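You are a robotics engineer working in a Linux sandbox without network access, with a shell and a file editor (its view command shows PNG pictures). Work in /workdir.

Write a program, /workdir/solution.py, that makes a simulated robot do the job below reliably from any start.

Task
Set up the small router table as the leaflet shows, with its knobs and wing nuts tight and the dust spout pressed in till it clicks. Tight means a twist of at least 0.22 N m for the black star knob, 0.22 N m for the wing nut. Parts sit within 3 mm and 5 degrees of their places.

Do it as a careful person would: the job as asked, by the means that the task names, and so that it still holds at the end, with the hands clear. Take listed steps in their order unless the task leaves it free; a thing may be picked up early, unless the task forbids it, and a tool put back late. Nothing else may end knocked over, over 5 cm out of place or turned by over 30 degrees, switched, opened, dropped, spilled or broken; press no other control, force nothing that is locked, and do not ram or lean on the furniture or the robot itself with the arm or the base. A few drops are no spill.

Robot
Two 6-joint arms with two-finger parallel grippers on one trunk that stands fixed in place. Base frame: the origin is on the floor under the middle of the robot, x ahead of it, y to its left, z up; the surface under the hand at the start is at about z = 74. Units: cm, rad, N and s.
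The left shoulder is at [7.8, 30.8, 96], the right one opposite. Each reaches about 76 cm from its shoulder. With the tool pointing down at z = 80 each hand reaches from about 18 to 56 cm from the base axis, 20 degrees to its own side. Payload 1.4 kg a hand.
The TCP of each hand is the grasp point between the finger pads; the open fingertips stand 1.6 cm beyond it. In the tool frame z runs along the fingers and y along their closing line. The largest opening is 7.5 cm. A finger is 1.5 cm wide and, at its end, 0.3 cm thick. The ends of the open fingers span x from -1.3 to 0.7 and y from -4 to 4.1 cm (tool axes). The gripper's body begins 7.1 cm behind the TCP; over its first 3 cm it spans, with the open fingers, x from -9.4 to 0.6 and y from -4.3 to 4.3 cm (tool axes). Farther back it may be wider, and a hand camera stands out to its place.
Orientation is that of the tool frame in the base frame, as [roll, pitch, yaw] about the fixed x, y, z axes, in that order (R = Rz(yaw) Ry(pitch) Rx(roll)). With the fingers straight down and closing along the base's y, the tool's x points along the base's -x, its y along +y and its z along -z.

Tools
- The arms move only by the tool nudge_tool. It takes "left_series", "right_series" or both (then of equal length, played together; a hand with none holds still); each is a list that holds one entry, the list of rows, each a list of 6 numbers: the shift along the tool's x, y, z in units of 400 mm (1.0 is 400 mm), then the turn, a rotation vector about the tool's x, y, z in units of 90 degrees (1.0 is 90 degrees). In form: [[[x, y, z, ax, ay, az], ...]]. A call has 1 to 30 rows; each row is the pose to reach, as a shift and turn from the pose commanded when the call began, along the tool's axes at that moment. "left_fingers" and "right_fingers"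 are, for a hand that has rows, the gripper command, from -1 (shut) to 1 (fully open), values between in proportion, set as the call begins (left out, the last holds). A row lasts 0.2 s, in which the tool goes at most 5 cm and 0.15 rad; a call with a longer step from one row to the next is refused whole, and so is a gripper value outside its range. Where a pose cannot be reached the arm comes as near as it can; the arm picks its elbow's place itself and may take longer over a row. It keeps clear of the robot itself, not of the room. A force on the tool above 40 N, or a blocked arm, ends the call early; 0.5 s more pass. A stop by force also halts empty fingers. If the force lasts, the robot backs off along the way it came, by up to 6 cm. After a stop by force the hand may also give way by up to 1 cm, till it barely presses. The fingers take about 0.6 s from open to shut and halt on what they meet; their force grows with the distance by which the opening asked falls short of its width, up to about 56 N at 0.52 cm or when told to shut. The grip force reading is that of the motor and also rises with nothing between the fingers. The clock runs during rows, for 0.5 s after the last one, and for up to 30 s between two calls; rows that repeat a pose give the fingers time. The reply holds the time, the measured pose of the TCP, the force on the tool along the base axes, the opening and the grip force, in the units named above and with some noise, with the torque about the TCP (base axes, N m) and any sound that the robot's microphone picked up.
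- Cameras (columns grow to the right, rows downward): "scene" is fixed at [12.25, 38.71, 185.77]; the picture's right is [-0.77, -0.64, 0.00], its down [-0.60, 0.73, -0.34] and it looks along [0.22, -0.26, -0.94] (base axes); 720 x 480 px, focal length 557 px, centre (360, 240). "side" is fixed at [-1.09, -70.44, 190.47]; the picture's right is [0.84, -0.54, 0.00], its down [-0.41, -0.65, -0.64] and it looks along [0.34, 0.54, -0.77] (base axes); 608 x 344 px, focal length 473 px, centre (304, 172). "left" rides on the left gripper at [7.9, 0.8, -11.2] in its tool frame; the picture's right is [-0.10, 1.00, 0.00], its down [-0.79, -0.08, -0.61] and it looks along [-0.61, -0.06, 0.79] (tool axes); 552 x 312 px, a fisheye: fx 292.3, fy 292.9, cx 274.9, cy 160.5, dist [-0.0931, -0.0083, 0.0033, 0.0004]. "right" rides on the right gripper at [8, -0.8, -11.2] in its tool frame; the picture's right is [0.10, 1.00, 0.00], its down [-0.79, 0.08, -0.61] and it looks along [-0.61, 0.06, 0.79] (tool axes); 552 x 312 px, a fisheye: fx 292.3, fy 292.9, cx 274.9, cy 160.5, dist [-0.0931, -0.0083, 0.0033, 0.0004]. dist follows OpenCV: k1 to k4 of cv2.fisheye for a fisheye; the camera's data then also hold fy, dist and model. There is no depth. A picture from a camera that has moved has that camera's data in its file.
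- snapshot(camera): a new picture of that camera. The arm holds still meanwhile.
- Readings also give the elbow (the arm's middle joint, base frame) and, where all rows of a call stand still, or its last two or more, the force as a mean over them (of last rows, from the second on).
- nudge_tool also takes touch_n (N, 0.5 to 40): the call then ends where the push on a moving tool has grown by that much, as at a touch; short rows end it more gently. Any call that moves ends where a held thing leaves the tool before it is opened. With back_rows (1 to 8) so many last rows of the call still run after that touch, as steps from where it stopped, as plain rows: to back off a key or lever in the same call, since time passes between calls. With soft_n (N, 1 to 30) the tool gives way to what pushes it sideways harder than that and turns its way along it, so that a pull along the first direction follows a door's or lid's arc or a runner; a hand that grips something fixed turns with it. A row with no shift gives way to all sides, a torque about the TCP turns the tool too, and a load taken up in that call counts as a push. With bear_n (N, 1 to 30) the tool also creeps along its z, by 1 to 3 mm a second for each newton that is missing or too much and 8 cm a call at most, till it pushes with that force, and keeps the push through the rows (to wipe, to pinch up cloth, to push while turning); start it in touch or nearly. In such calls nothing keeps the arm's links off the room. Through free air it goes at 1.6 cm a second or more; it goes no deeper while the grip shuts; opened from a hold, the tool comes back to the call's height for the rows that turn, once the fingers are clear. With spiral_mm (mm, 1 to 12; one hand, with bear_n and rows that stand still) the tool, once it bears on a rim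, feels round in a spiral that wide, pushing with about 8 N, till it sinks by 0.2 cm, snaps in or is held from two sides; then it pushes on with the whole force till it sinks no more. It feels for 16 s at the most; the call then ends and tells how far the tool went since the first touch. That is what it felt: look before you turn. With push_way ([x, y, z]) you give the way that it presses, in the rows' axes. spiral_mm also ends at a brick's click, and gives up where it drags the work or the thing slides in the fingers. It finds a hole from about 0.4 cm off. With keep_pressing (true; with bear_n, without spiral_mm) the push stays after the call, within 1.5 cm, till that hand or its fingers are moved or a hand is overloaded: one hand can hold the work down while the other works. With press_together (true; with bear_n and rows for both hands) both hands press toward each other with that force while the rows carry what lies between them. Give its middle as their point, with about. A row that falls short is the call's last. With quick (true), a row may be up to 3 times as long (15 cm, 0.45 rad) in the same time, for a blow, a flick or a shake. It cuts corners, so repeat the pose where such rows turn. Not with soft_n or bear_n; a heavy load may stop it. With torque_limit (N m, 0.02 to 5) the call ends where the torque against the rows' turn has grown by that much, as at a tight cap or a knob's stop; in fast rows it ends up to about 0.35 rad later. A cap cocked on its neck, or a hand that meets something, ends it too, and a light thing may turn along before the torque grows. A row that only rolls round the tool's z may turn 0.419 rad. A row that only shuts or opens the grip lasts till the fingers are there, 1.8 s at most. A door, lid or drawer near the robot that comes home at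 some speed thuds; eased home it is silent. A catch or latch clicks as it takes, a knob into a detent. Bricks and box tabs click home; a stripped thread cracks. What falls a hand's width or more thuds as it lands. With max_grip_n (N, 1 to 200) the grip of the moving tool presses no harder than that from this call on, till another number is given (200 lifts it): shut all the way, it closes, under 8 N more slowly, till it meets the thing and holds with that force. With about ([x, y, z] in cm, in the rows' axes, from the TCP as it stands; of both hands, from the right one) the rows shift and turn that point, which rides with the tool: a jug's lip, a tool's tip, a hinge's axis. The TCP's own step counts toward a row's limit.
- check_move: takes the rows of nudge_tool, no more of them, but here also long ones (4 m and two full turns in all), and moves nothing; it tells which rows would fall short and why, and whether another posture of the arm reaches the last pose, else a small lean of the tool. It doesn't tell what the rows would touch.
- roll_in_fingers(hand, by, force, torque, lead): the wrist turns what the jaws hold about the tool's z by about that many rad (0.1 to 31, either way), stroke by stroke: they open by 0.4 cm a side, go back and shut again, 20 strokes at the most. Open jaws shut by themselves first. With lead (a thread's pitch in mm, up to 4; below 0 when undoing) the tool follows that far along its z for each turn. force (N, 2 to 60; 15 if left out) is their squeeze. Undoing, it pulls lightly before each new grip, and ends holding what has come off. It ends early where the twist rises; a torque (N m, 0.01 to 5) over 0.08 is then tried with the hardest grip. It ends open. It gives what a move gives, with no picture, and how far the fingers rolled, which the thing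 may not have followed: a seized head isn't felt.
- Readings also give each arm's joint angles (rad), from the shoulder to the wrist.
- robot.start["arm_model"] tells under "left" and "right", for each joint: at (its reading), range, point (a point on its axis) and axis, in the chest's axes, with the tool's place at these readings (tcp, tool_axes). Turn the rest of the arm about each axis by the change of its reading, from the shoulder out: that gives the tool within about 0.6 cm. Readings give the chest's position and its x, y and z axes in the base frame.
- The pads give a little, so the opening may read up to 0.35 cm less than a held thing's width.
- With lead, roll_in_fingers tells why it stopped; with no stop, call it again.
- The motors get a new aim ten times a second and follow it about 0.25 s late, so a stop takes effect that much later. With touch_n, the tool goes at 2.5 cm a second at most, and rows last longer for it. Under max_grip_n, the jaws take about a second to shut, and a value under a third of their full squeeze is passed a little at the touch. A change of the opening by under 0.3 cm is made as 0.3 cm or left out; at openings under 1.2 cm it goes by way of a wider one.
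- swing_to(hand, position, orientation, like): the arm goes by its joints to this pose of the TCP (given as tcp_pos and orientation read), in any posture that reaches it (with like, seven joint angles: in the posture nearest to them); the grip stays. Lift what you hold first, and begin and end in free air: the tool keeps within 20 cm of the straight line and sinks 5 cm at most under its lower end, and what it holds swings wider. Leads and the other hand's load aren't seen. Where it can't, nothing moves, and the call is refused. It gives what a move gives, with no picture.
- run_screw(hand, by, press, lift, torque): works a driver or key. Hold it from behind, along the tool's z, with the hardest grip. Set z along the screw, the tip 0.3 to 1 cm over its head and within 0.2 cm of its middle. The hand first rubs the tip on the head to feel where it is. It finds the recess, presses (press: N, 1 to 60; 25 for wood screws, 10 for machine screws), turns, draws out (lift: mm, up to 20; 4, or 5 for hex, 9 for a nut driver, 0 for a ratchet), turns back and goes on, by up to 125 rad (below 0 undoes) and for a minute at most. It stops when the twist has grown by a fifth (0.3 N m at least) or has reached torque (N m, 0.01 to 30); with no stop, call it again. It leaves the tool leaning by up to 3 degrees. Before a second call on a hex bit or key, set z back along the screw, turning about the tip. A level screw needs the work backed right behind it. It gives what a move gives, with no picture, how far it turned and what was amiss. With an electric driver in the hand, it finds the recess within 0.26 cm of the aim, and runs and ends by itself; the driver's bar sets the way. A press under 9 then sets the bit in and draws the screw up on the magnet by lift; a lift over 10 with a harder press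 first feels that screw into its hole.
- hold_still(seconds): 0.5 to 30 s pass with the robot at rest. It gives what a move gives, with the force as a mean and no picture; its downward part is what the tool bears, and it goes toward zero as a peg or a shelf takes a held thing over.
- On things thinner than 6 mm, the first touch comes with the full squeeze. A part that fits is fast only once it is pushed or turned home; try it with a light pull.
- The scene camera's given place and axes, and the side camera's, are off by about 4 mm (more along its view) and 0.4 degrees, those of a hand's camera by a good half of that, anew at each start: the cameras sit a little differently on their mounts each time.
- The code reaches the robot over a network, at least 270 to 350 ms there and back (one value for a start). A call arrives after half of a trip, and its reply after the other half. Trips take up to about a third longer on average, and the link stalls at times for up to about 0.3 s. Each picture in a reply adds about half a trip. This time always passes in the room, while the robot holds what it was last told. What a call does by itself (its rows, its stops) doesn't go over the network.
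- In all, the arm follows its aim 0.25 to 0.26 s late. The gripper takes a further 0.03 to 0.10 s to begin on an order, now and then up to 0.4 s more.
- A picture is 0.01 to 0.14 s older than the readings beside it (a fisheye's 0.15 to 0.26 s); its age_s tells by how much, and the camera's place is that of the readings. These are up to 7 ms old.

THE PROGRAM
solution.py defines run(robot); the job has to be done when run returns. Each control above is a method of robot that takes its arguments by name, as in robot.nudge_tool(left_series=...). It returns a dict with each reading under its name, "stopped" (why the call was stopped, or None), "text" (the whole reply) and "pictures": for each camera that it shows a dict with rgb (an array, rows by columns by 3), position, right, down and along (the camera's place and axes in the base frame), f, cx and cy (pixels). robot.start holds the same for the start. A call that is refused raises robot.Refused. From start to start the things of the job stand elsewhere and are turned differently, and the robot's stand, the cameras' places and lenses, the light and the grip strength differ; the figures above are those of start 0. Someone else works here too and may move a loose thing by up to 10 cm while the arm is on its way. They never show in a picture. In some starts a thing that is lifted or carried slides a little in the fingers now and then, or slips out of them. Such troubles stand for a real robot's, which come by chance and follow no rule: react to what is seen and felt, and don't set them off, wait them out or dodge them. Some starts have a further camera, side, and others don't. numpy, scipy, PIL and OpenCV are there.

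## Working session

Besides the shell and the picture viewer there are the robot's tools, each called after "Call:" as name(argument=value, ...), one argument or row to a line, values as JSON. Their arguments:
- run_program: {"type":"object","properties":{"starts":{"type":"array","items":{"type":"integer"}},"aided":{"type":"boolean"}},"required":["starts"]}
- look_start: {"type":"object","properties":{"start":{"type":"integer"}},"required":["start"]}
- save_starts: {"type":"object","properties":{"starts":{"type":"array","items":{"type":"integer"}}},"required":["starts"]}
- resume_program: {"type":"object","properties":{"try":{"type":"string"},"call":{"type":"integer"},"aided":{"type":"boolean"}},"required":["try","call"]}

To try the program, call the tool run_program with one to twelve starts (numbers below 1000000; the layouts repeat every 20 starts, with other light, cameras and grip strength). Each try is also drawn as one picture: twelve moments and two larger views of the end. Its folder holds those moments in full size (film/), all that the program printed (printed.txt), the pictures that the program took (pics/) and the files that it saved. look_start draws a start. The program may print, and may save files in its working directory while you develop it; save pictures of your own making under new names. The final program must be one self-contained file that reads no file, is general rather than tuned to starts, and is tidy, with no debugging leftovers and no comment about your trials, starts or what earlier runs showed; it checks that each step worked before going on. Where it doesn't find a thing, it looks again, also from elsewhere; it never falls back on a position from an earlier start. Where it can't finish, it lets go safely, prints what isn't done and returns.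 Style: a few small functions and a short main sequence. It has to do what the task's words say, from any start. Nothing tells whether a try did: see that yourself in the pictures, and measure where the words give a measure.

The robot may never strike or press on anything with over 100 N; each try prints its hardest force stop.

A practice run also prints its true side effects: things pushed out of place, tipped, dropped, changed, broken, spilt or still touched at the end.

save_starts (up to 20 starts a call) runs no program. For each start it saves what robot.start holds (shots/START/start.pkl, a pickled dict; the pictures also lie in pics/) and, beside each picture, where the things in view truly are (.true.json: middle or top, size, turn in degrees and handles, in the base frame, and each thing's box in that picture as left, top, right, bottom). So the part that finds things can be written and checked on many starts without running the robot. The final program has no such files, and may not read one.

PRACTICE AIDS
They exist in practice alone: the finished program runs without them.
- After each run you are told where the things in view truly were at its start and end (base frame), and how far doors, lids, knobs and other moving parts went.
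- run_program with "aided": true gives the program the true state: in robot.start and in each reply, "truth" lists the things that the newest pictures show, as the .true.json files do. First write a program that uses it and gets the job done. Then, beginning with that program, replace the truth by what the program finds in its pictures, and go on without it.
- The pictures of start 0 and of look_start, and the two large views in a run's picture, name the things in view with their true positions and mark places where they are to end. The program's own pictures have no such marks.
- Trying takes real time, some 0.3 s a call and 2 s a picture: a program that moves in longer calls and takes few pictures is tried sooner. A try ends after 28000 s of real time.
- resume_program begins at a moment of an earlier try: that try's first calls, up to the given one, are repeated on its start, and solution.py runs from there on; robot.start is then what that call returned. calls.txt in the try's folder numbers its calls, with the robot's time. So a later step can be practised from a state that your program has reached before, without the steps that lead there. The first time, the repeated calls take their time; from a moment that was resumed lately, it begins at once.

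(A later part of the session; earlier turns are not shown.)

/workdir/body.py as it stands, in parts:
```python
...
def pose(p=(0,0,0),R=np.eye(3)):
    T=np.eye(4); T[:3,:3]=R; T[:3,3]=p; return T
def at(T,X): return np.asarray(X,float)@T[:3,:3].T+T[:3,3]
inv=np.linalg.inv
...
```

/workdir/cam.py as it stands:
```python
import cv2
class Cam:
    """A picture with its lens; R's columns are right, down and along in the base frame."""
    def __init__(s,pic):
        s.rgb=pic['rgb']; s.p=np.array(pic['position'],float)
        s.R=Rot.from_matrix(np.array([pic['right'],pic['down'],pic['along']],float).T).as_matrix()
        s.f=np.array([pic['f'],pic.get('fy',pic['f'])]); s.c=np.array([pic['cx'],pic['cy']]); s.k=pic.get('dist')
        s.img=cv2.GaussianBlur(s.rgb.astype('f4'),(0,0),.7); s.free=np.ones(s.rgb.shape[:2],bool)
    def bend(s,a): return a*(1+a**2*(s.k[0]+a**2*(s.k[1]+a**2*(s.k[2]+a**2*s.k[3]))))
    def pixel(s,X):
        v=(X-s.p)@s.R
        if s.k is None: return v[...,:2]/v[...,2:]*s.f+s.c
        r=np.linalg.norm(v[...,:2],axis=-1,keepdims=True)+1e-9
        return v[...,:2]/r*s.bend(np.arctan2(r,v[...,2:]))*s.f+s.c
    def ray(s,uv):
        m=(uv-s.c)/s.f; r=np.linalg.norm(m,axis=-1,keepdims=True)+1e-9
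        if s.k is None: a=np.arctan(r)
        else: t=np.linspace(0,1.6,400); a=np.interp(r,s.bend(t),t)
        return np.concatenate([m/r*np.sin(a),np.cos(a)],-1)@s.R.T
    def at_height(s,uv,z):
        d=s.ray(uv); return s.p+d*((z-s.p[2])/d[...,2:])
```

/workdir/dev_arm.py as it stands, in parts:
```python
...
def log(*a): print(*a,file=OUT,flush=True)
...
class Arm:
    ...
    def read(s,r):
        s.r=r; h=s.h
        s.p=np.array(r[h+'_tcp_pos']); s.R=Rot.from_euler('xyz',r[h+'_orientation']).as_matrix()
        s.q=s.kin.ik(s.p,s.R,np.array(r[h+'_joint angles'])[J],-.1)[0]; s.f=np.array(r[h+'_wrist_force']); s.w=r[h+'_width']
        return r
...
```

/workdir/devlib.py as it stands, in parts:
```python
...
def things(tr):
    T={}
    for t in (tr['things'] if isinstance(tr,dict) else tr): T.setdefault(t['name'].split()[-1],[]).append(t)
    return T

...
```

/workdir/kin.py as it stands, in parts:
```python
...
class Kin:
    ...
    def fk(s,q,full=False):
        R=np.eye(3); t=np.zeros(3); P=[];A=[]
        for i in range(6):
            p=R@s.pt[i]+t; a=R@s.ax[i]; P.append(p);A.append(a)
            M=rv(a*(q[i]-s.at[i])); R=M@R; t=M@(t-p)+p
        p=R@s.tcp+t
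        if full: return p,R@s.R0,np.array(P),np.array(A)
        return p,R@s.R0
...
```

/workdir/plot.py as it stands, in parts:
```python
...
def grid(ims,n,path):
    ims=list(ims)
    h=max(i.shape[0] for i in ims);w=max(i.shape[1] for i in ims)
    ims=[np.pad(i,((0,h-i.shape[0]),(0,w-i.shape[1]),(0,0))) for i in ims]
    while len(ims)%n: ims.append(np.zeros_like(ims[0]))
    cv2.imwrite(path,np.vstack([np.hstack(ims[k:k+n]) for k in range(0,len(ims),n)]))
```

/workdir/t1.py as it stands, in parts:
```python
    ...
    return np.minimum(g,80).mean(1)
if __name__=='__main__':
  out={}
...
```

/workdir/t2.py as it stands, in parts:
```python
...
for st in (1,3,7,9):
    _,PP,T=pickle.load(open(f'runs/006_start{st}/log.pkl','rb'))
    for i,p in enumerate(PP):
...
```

```bash
cd /workdir && for s in 17 11 10 8 19; do echo == $s; cut -c1-260 runs/008_start$s/log.txt; done; cat > v1.py <<'E'
exec(open('devlib.py').read())
ims=[]
for s in (10,19,8):
    L,PP,T=pickle.load(open(f'runs/008_start{s}/log.pkl','rb'))
    ims+=[p['pic']['rgb'][:,:,::-1] for p in PP]
grid(ims,3,'view/a.png')
E
python3 v1.py
```

```text
== 17
grip [46.63 10.89 84.02] f [ 1.5 -1.8  3.5] w 0.51 lag [  0.31  26.9   -4.45 -10.71  22.57 -13.83] None
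pull [46.32 10.75 84.17] f [10.7 -1.3 -1.7] w 0.53 lag [ 26.22 -45.68  19.41  66.99  14.06  28.14] None
[{'name': 'small router table', 'centre': [54.5, 14.5, 79.6], 'size': [32.0, 22.0, 11.2], 'yaw': -89.0, 'tilt': 0, 'foot_top_z': [74.0, 85.2]}]
pull [44.53 10.41 84.15] f [11.   0.5 -2.8] w 0.53 lag [ 35.3  -51.95  35.61  99.34 -15.89  31.51] None
[{'name': 'small router table', 'centre': [52.7, 14.5, 79.6], 'size': [32.0, 22.0, 11.2], 'yaw': -87.0, 'tilt': 0, 'foot_top_z': [74.0, 85.2]}]
pull [41.55 10.08 84.16] f [10.5  1.  -3.5] w 0.53 lag [ 29.88 -42.81  23.78 115.62 -10.67  21.6 ] None
[{'name': 'small router table', 'centre': [49.6, 14.4, 79.6], 'size': [32.0, 22.0, 11.2], 'yaw': -85.0, 'tilt': 0, 'foot_top_z': [74.0, 85.2]}]
pull [38.35  9.79 84.15] f [10.1 -0.8 -3.7] w 0.53 lag [ 26.47 -40.71  22.56 114.18 -24.3   25.5 ] None
[{'name': 'small router table', 'centre': [46.4, 14.1, 79.6], 'size': [32.0, 22.0, 11.2], 'yaw': -84.0, 'tilt': 0, 'foot_top_z': [74.0, 85.2]}]
== 11
ik (array([-0.41,  1.68,  0.19,  0.27,  1.63, -1.53]), np.float64(0.20918096127444308))
pre [58.73 57.83 90.82] f [-3.4 -1.8  0.6] w 0.0 lag [  4.8   27.61 -18.65 -33.86 -21.96 -17.36] None
STOP stopped in row 7 (left hand): the force on the tool passed its limit at 40 N (the readings are from after the stop); the commanded pose is now the measured one []
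above [66.19 62.6  85.73] f [-3.  -0.8  1.7] w 0.0 lag [ 1.85  0.6  -4.42  8.88  1.39  1.22] None
STOP stopped in row 5 (left hand): the force on the tool passed its limit at 43 N (the readings are from after the stop); the commanded pose is now the measured one []
press [66.07 67.3  85.86] f [-2.7 -1.   3.1] w 0.0 lag [  1.89   4.95 -10.73   9.81   1.56   1.23] None
[{'name': 'black dust spout', 'centre': [72.4, 65.0, 75.9], 'size': [4.0, 4.0, 5.2], 'yaw': -51.0, 'tilt': 94, 'foot_top_z': [73.7, 78.1]}]
STOP stopped in row 3 (left hand): the force on the tool passed its limit at 47 N (the readings are from after the stop); the commanded pose is now the measured one []
dragged [66.38 67.84 85.82] f [-6.5 -2.   1. ] w 0.0 lag [  1.65  11.78 -14.44  14.68  -0.12  -0.04] None
[{'name': 'black dust spout', 'centre': [76.9, 59.5, 75.9], 'size': [4.0, 4.0, 5.2], 'yaw': -91.0, 'tilt': 94, 'foot_top_z': [73.6, 78.2]}]
[{'name': 'black dust spout', 'centre': [76.9, 59.5, 75.9], 'size': [4.0, 4.0, 5.2], 'yaw': -91.0, 'tilt': 94, 'foot_top_z': [73.6, 78.2]}]
== 10
ik (array([-0.62,  1.5 ,  0.66, -0.02,  1.63, -1.53]), np.float64(0.0010879929204901083))
pre [50.5  67.37 88.15] f [-1.8 -2.   2. ] w 0.0 lag [ -5.55  23.62 -19.1  -20.95 -17.13 -19.06] None
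above [60.48 75.47 78.22] f [-6.4 -4.3  2.3] w 0.0 lag [-10.62  36.59 -27.81  23.86 -25.49 -15.43] None
press [61.93 76.59 77.  ] f [-6.  -4.9  4.1] w 0.0 lag [ -9.95  46.07 -11.27  45.64 -22.4   -1.14] None
[{'name': 'yellow featherboard', 'centre': [63.7, 78.3, 74.6], 'size': [11.0, 5.6, 1.2], 'yaw': -155.0, 'tilt': 1, 'foot_top_z': [73.9, 75.3]}]
dragged [51.41 68.15 76.84] f [2.2 1.3 0. ] w 0.0 lag [  7.58 -21.01  22.23  41.32  11.    23.59] None
[{'name': 'yellow featherboard', 'centre': [53.7, 70.2, 74.6], 'size': [11.0, 5.6, 1.2], 'yaw': -172.0, 'tilt': 1, 'foot_top_z': [73.9, 75.3]}]
[{'name': 'yellow featherboard', 'centre': [53.6, 70.2, 74.6], 'size': [11.0, 5.6, 1.2], 'yaw': -172.0, 'tilt': 0, 'foot_top_z': [74.0, 75.2]}]
== 8
down [ 57.82 -37.9   84.09] f [ 0.3 -0.1  1. ] w 0.0 lag [ -2.72  29.62   7.66 -25.71  -4.68  -1.58] None
[ 44.25 -36.59  82.07]
down [ 57.99 -37.97  83.14] f [-2.1  1.4  1.9] w 0.0 lag [ -6.97  26.68 -19.73 -31.35 -17.35 -15.88] None
[ 44.41 -36.69  81.12]
down [ 57.97 -37.92  82.15] f [0.1 1.1 1.8] w 0.0 lag [ -1.72  27.04  12.42 -24.87 -17.03  -0.22] None
[ 44.4  -36.65  80.09]
down [ 58.03 -37.99  81.28] f [-3.2  0.6  1.9] w 0.0 lag [ -7.27  29.65 -20.38 -30.68 -19.4   -0.92] None
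[ 44.46 -36.68  79.22]
down [ 58.   -37.97  80.18] f [-0.7  1.   2. ] w 0.0 lag [ -6.97  27.6   -3.53 -28.47 -17.73  -1.69] None
[ 44.43 -36.67  78.13]
down [ 58.05 -37.82  79.11] f [-2.1  0.1  2.2] w 0.0 lag [ -4.6   23.78 -22.24 -20.94 -19.7  -17.06] None
[ 44.48 -36.55  77.02]
down [ 58.04 -37.96  78.3 ] f [-2.4  0.7  2.2] w 0.0 lag [ -7.6   28.54 -25.18 -18.77 -18.12 -15.26] None
[ 44.48 -36.68  76.16]
down [ 58.01 -38.    77.22] f [-2.8  1.   2.9] w 0.0 lag [ -6.3   29.   -21.92 -29.49 -16.76   0.43] None
[ 44.44 -36.72  75.17]
down [ 58.13 -37.97  76.25] f [-3.   0.3  2.9] w 0.0 lag [ -1.5   27.71 -17.54 -31.57  -1.82  -0.12] None
[ 44.56 -36.69  74.19]
== 19
ik (array([ 0.21,  1.35,  1.  , -0.21,  1.5 ,  1.53]), np.float64(6.828788715118179e-05))
pre [ 59.02 -14.23  87.84] f [-3.4 -1.3  1.3] w 0.0 lag [  7.75  29.17 -22.19 -29.93  19.85  15.51] None
above [ 71.47 -10.55  77.89] f [-6.1 -0.8  1.4] w 0.0 lag [  7.44  38.79 -37.21  36.09  18.23  13.72] None
press [ 73.51 -10.    77.22] f [-6.7 -2.2  4.3] w 0.0 lag [  7.09  54.61 -15.62  55.33  18.95 -16.14] None
[{'name': 'thick white washer', 'centre': [75.0, -9.5, 74.4], 'size': [2.4, 2.3, 0.8], 'yaw': 7.0, 'tilt': 0, 'foot_top_z': [74.0, 74.8]}, {'name': 'thick white washer', 'centre': [32.4, -23.8, 74.4], 'size': [2.4, 2.3, 0.8], 'yaw': 42.0, 'tilt': 0, 'foot_top_
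dragged [ 61.24 -13.71  77.63] f [ 6.4  3.1 -0.5] w 0.0 lag [ -7.14 -17.87  38.58  73.45 -15.71 -21.09] None
[{'name': 'thick white washer', 'centre': [70.7, -10.3, 74.4], 'size': [2.4, 2.3, 0.8], 'yaw': 5.0, 'tilt': 0, 'foot_top_z': [74.0, 74.8]}, {'name': 'thick white washer', 'centre': [32.4, -23.8, 74.4], 'size': [2.4, 2.3, 0.8], 'yaw': 42.0, 'tilt': 0, 'foot_top
[{'name': 'thick white washer', 'centre': [70.7, -10.3, 74.4], 'size': [2.4, 2.3, 0.8], 'yaw': 5.0, 'tilt': 0, 'foot_top_z': [74.0, 74.8]}, {'name': 'thick white washer', 'centre': [32.4, -23.8, 74.4], 'size': [2.4, 2.3, 0.8], 'yaw': 42.0, 'tilt': 0, 'foot_top
```

View /workdir/runs/008_start11/film.png

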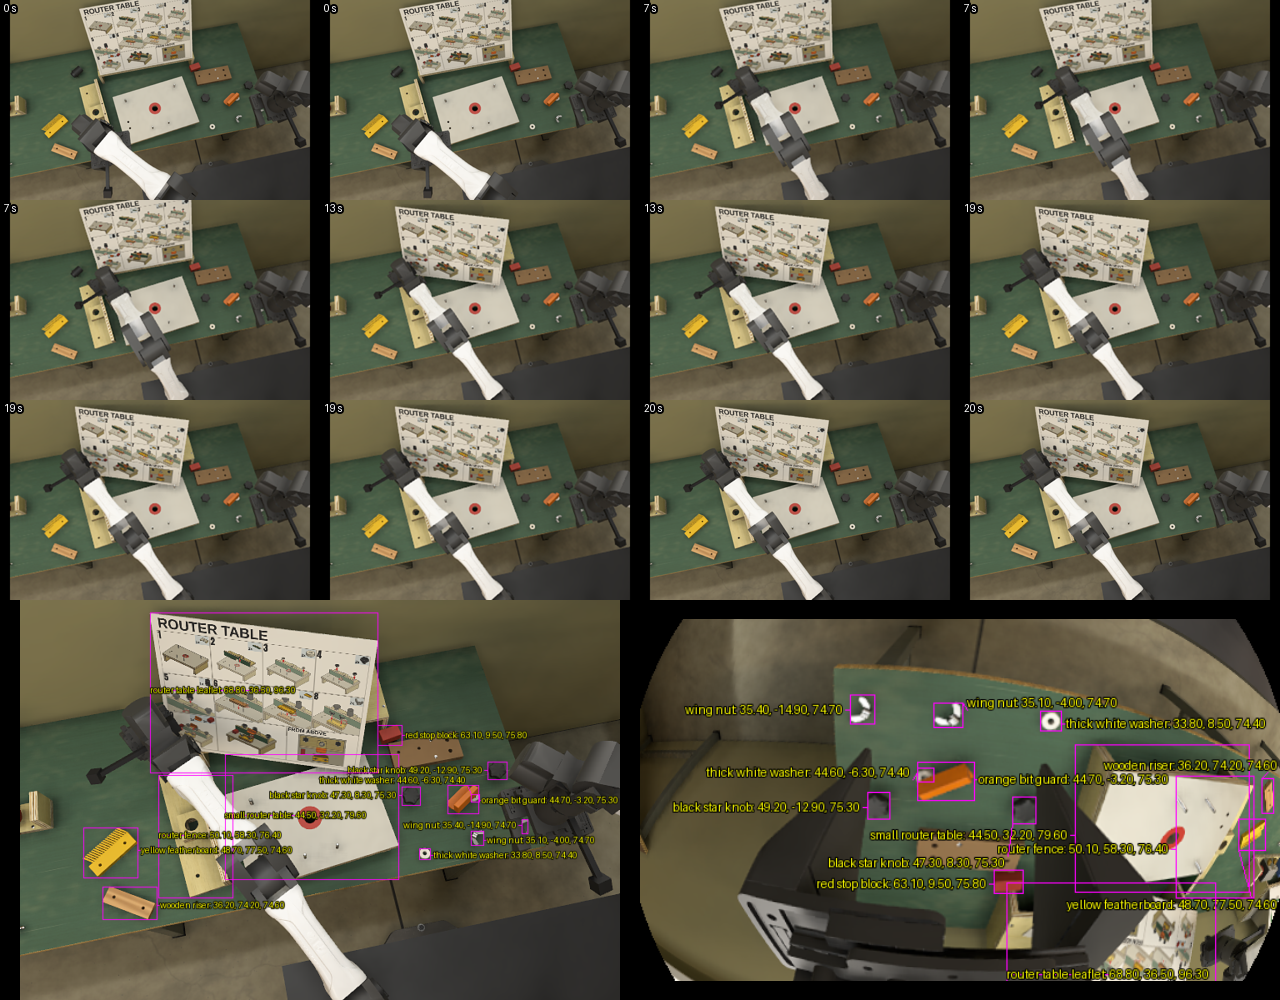

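View /workdir/runs/008_start19/film.png

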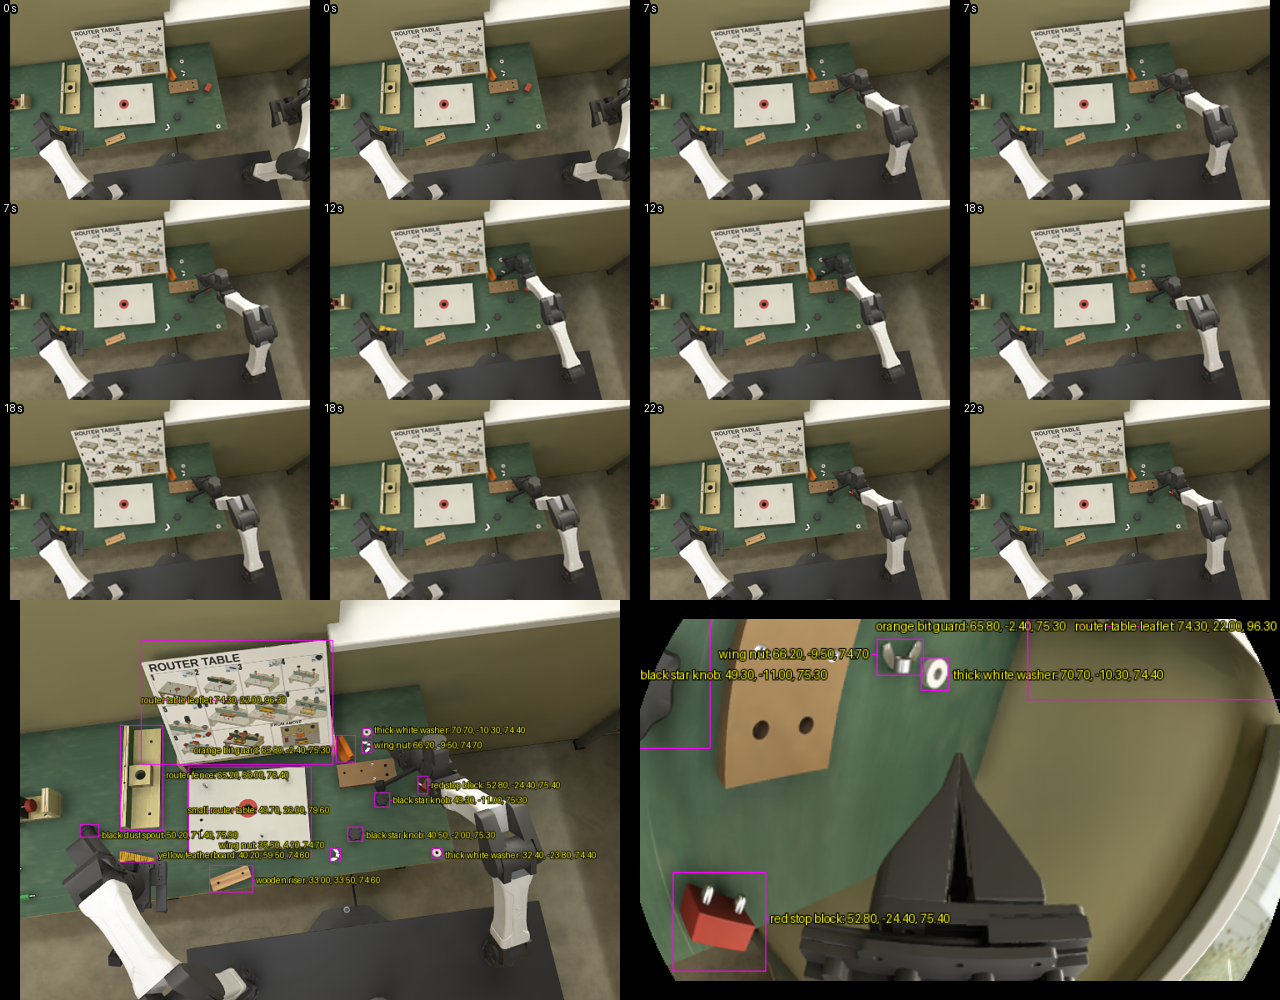

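```bash
cd /workdir && cat > v1.py <<'E'
exec(open('devlib.py').read())
import sys
def crops(tags,r,s,n,starts=(1,3,7,9)):
    ims=[]
    for st in starts:
        L,PP,T=pickle.load(open(f'runs/006_start{st}/log.pkl','rb'))
        for i,p in enumerate(PP):
            if p['tag'] not in tags: continue
            cam=Cam(p['pic']); ts=things(p['truth']).get(p['tag'])
            if not ts: continue
            t=min(ts,key=lambda t:np.linalg.norm(np.array(t['centre'])-p['p'])); u=cam.pixel(np.array(t['centre']))
            im=cv2.getRectSubPix(cam.rgb[:,:,::-1].copy(),(2*r,2*r),(float(u[0]),float(u[1])))
            im=(255*(im/255.)**.7).astype(np.uint8)
            im=cv2.resize(im,None,fx=s,fy=s,interpolation=cv2.INTER_CUBIC); cv2.putText(im,f'{st}/{i}',(2,12),0,.45,(255,255,255)); ims.append(im)
    print(len(ims)); grid(ims[:n[1]],n[0],'view/a.png')
if __name__=='__main__': crops(sys.argv[1].split(','),int(sys.argv[2]),float(sys.argv[3]),(int(sys.argv[4]),int(sys.argv[5])))
E
python3 v1.py nut,knob 45 2.2 8 32
```

```text
32
```

View /workdir/view/a.png

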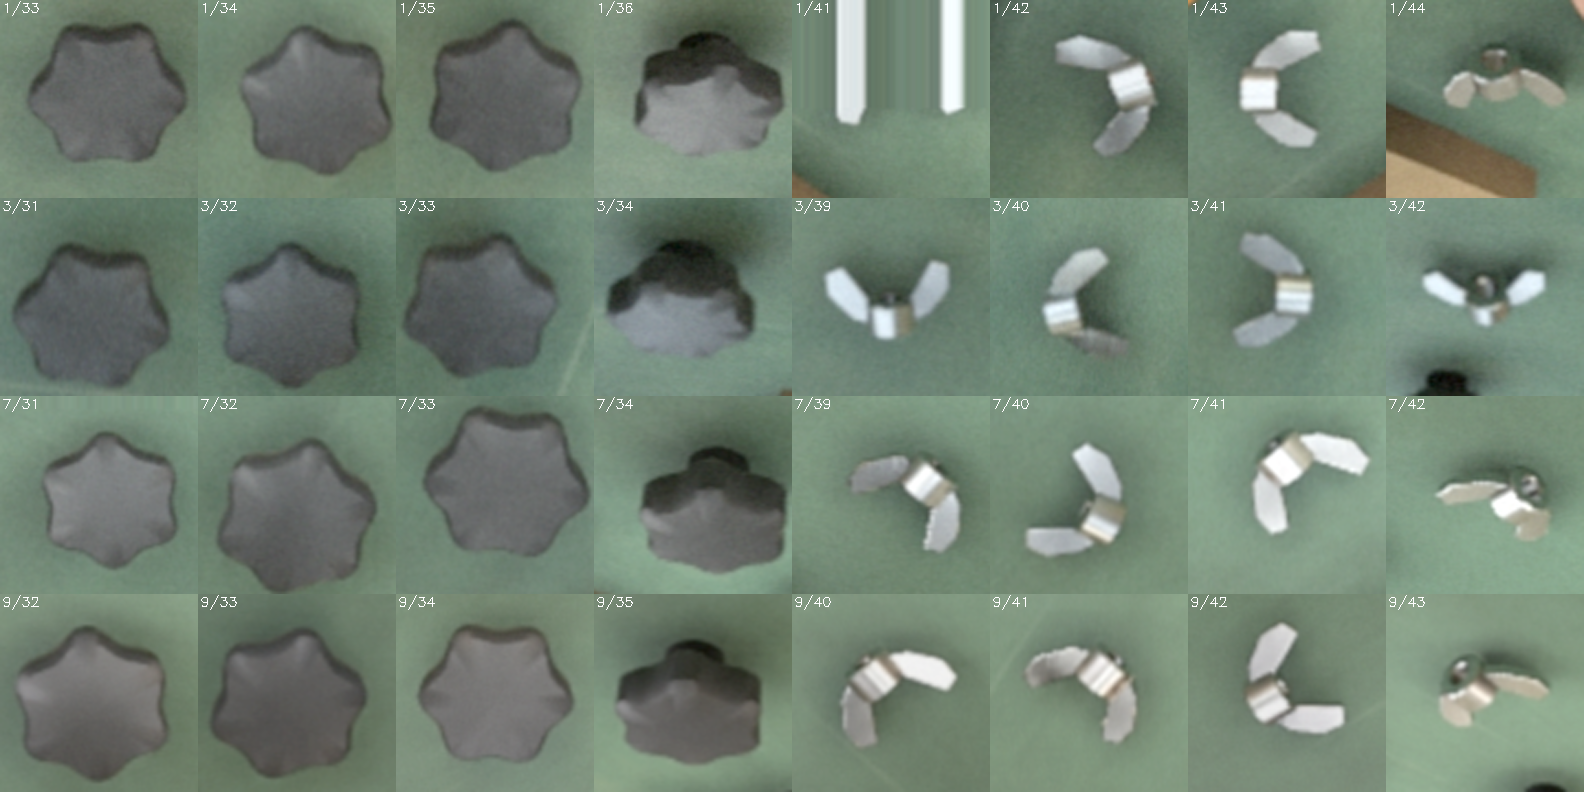

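```bash
cd /workdir && python3 v1.py guard,spout 80 1.25 8 32; cp view/a.png view/b.png; python3 v1.py block,washer 60 1.6 8 24
```

```text
28
32
```

View /workdir/view/b.png

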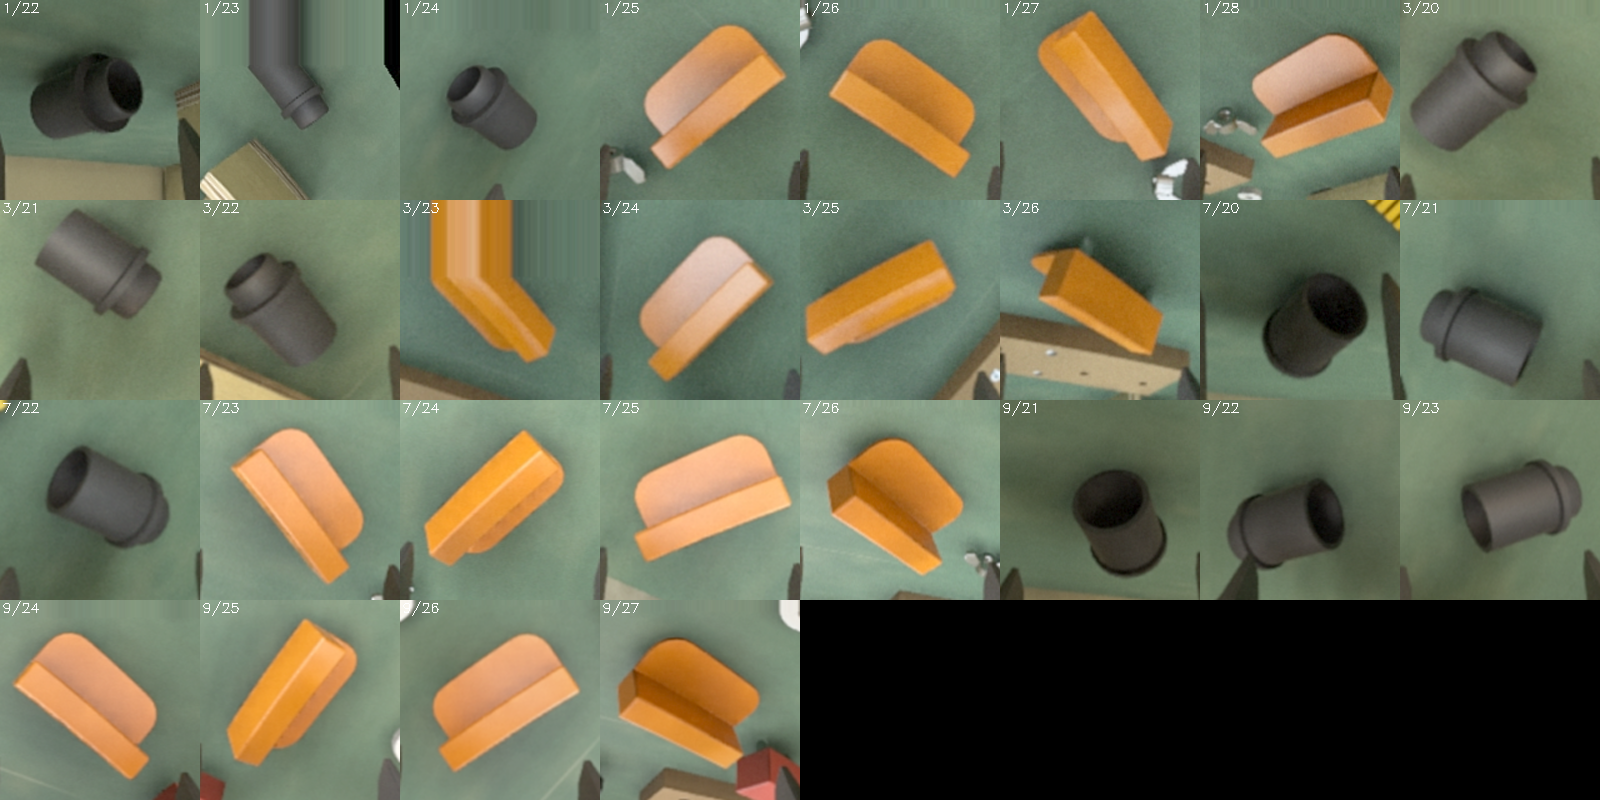

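View /workdir/view/a.png

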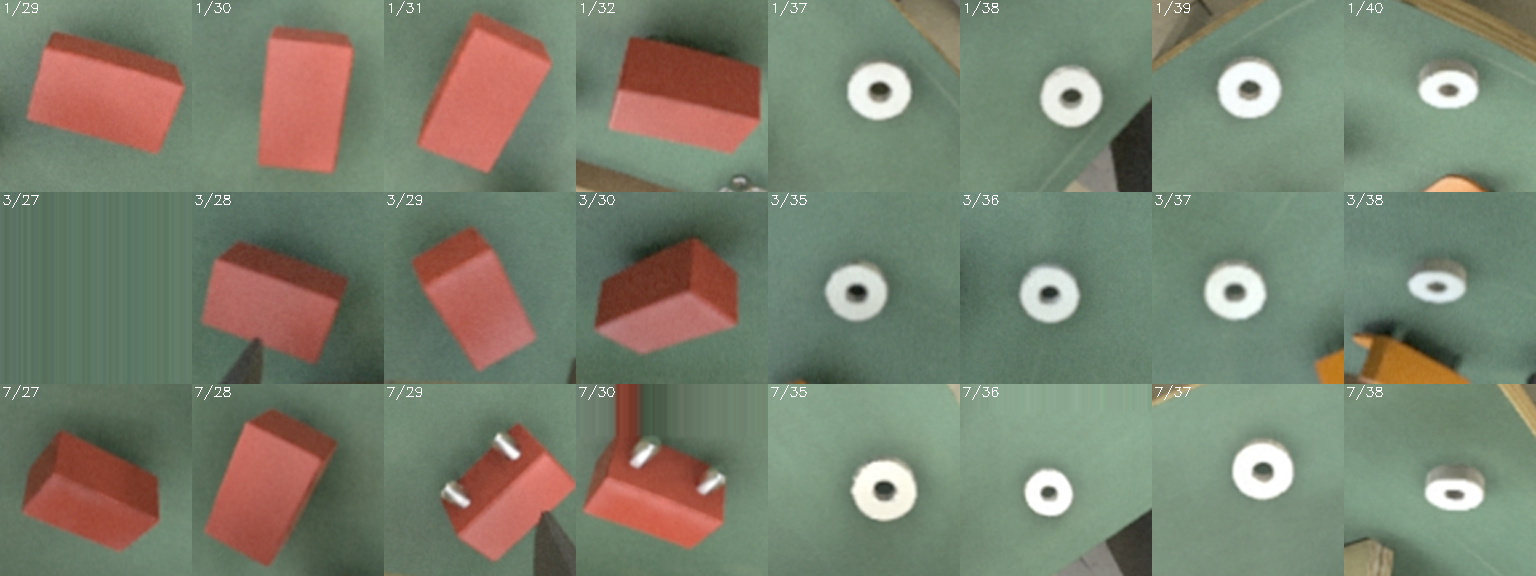

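```bash
cd /workdir && cat > v3.py <<'E'
exec(open('devlib.py').read())
ims=[]
for st in (1,9):
    L,PP,T=pickle.load(open(f'runs/006_start{st}/log.pkl','rb'))
    print([(i,p['tag']) for i,p in enumerate(PP) if p['tag'] in ('fence','riser','featherboard')])
    ims+=[p['pic']['rgb'][:,:,::-1] for p in PP if p['tag']=='fence'][:4]
    if st==9: ims+=[p['pic']['rgb'][:,:,::-1] for p in PP if p['tag']=='riser'][:2]+[p['pic']['rgb'][:,:,::-1] for p in PP if p['tag']=='featherboard'][:2]
grid(ims,3,'view/a.png')
E
python3 v3.py
```

```text
[(13, 'fence'), (14, 'fence'), (15, 'fence'), (16, 'featherboard'), (17, 'featherboard'), (18, 'featherboard'), (19, 'riser'), (20, 'riser'), (21, 'riser')]
[(12, 'fence'), (13, 'fence'), (14, 'fence'), (15, 'featherboard'), (16, 'featherboard'), (17, 'featherboard'), (18, 'riser'), (19, 'riser'), (20, 'riser')]
```

View /workdir/view/a.png

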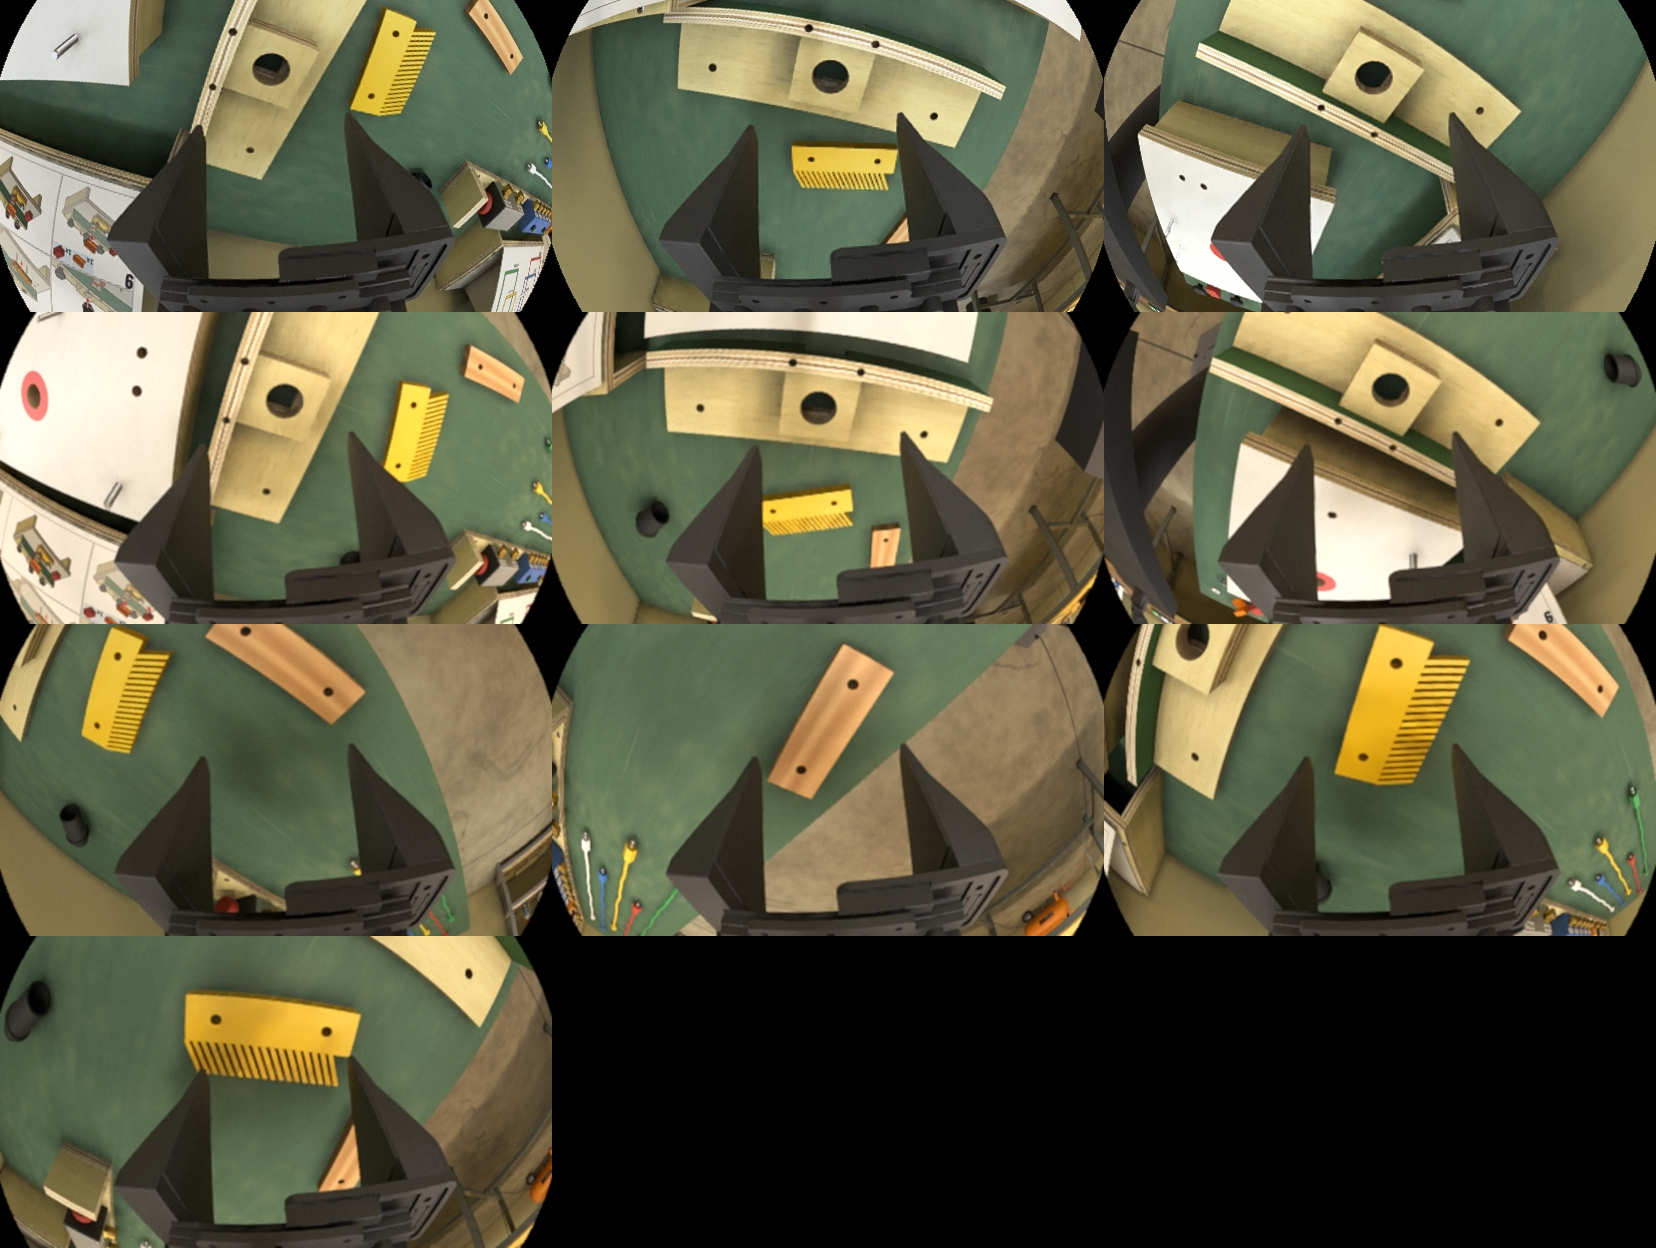

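```bash
cd /workdir && cat > v4.py <<'E'
exec(open('devlib.py').read())
def plane(cam,Th,o,ex,ey,W,H,s=40):
    a,b=np.meshgrid((np.arange(int(W*s))+.5)/s,(np.arange(int(H*s))+.5)/s)
    X=at(Th,np.array(o)+a[...,None]*ex+b[...,None]*ey); uv=cam.pixel(X).astype('f4')
    im=cv2.remap(cam.rgb[:,:,::-1].copy(),uv[...,0],uv[...,1],cv2.INTER_CUBIC); im=(255*(im/255.)**.55).astype('u1')
    for i in range(int(W)+1):
        for j in range(int(H)+1): cv2.circle(im,(i*s,j*s),2 if (i%2==0 and j%2==0) else 1,(255,0,255),-1)
    return im
ims=[]
L,PP,T=pickle.load(open('runs/007_start3/log.pkl','rb'))
for k in (0,):
    p=PP[k]; cam=Cam(p['pic']); Th=pose(p['p'],p['R']); print(inv(Th)@pose(cam.p,cam.R))
    ims.append(plane(cam,Th,[.65,-8,2],np.array([0,1,0]),np.array([0,0,-1]),16,11))
    ims.append(np.hstack([plane(cam,Th,[2,sg*p['w']/2,2],np.array([-1,0,0]),np.array([0,0,-1]),12,11) for sg in (-1,1)]))
cv2.imwrite('view/a.png',np.hstack(ims))
E
python3 v4.py
```

```text
[[ -0.1   -0.79  -0.61   8.02]
 [  1.    -0.08  -0.06   0.78]
 [  0.    -0.61   0.79 -11.12]
 [  0.     0.     0.     1.  ]]
```

View /workdir/view/a.png

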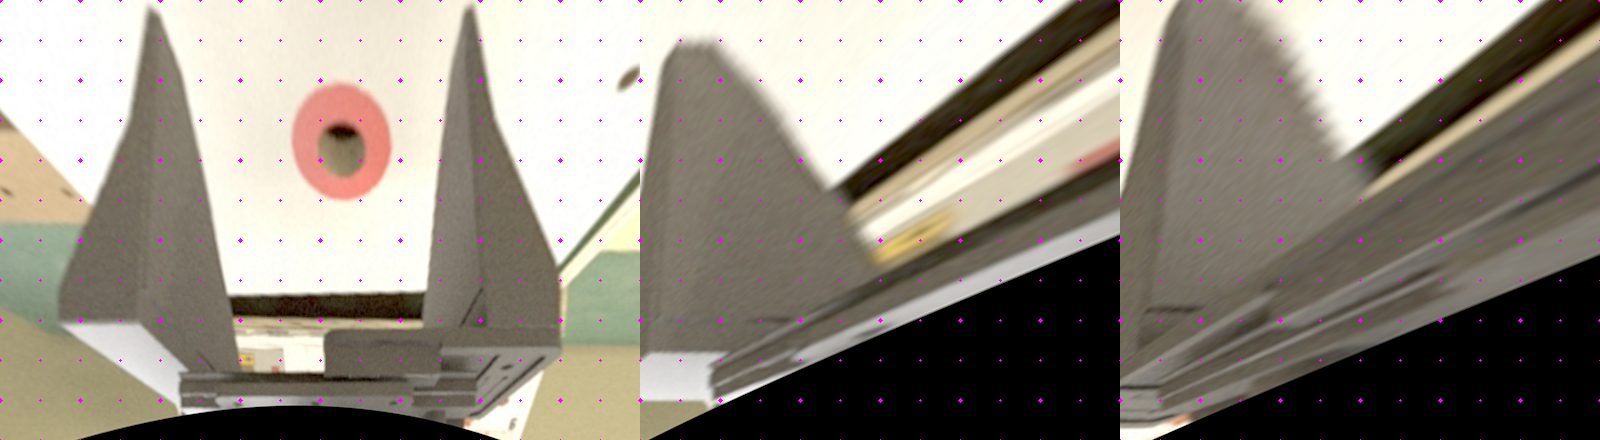

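```bash
cd /workdir && cat > v5.py <<'E'
exec(open('devlib.py').read())
np.set_printoptions(precision=3)
for st in (0,7,13):
    S=pickle.load(open(f'shots/{st}/start.pkl','rb'))
    for h in ('left','right'):
        k=Kin(S,h); p,R,P,A=k.fk(np.zeros(6),True)
        if st==0 and h=='left': print(P,A,k.rng,S['arm_model'][h].keys(),S['arm_model'][h]['tcp'],sep='\n')
        print(st,h,S['chest position'],P[0],P[3],P[5],p,Rot.from_matrix(R).as_rotvec(),S[h+'_tcp_pos'],S[h+'_joint angles'])
print(R)
E
python3 v5.py
```

```text
[[  6.     29.99   91.93 ]
 [  8.001  29.987  96.02 ]
 [  8.003  29.991 122.417]
 [  1.998  29.988 146.909]
 [ -1.953  29.993 154.306]
 [  1.996  26.458 154.307]]
[[ 0.  0. -1.]
 [ 0.  1.  0.]
 [ 0.  1. -0.]
 [ 0.  1.  0.]
 [-1.  0. -0.]
 [ 0.  1. -0.]]
[[-2.583  3.019]
 [-1.536  2.059]
 [ 0.035  3.054]
 [-1.536  1.536]
 [ 0.035  3.107]
 [-2.059  2.059]]
dict_keys(['at', 'range', 'point', 'axis', 'slides', 'tcp', 'tool_axes'])
[28.78, 42.38, 5.12]
0 left [-0.0, -0.01, 96.02] [ 6.   29.99 91.93] [  1.998  29.988 146.909] [  1.996  26.458 154.307] [  6.394  13.363 154.311] [ 1.571 -0.    -0.   ] [28.78, 42.38, 101.12] [-0.419, 0.122, 0.0, 1.576, 1.459, 1.592, -0.401]
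0 right [-0.0, -0.01, 96.02] [  6.   -30.01  91.93] [  1.999 -30.004 146.927] [  2.007 -26.479 154.322] [  6.402 -13.382 154.326] [-1.571  0.    -0.   ] [31.57, -23.96, 101.3] [0.194, 0.12, 0.0, 1.566, 1.44, 1.56, 0.185]
7 left [-0.02, -0.0, 96.0] [ 5.98 30.   91.91] [  1.985  29.992 146.895] [  1.987  26.464 154.281] [  6.39   13.371 154.279] [1.571 0.    0.   ] [26.0, 46.1, 100.93] [-0.572, 0.094, 0.0, 1.614, 1.445, 1.59, -0.56]
7 right [-0.02, -0.0, 96.0] [  5.98 -30.    91.91] [  1.974 -30.002 146.899] [  1.974 -26.471 154.29 ] [  6.373 -13.373 154.295] [-1.571 -0.     0.   ] [30.53, -13.35, 101.38] [0.522, 0.236, 0.0, 1.426, 1.468, 1.566, 0.503]
13 left [0.01, -0.02, 96.0] [ 6.01 29.98 91.91] [  2.     29.977 146.898] [  1.999  26.462 154.302] [  6.405  13.364 154.296] [ 1.571 -0.     0.   ] [30.64, 24.8, 101.26] [0.168, 0.086, 0.0, 1.607, 1.44, 1.552, 0.162]
13 right [0.01, -0.02, 96.0] [  6.01 -30.02  91.91] [  2.01  -30.02  146.902] [  2.013 -26.486 154.305] [  6.415 -13.385 154.307] [-1.571 -0.    -0.   ] [28.9, -42.0, 100.97] [-0.407, 0.122, 0.0, 1.581, 1.457, 1.587, -0.391]
[[ 1.  0.  0.]
 [-0.  0.  1.]
 [ 0. -1.  0.]]
```

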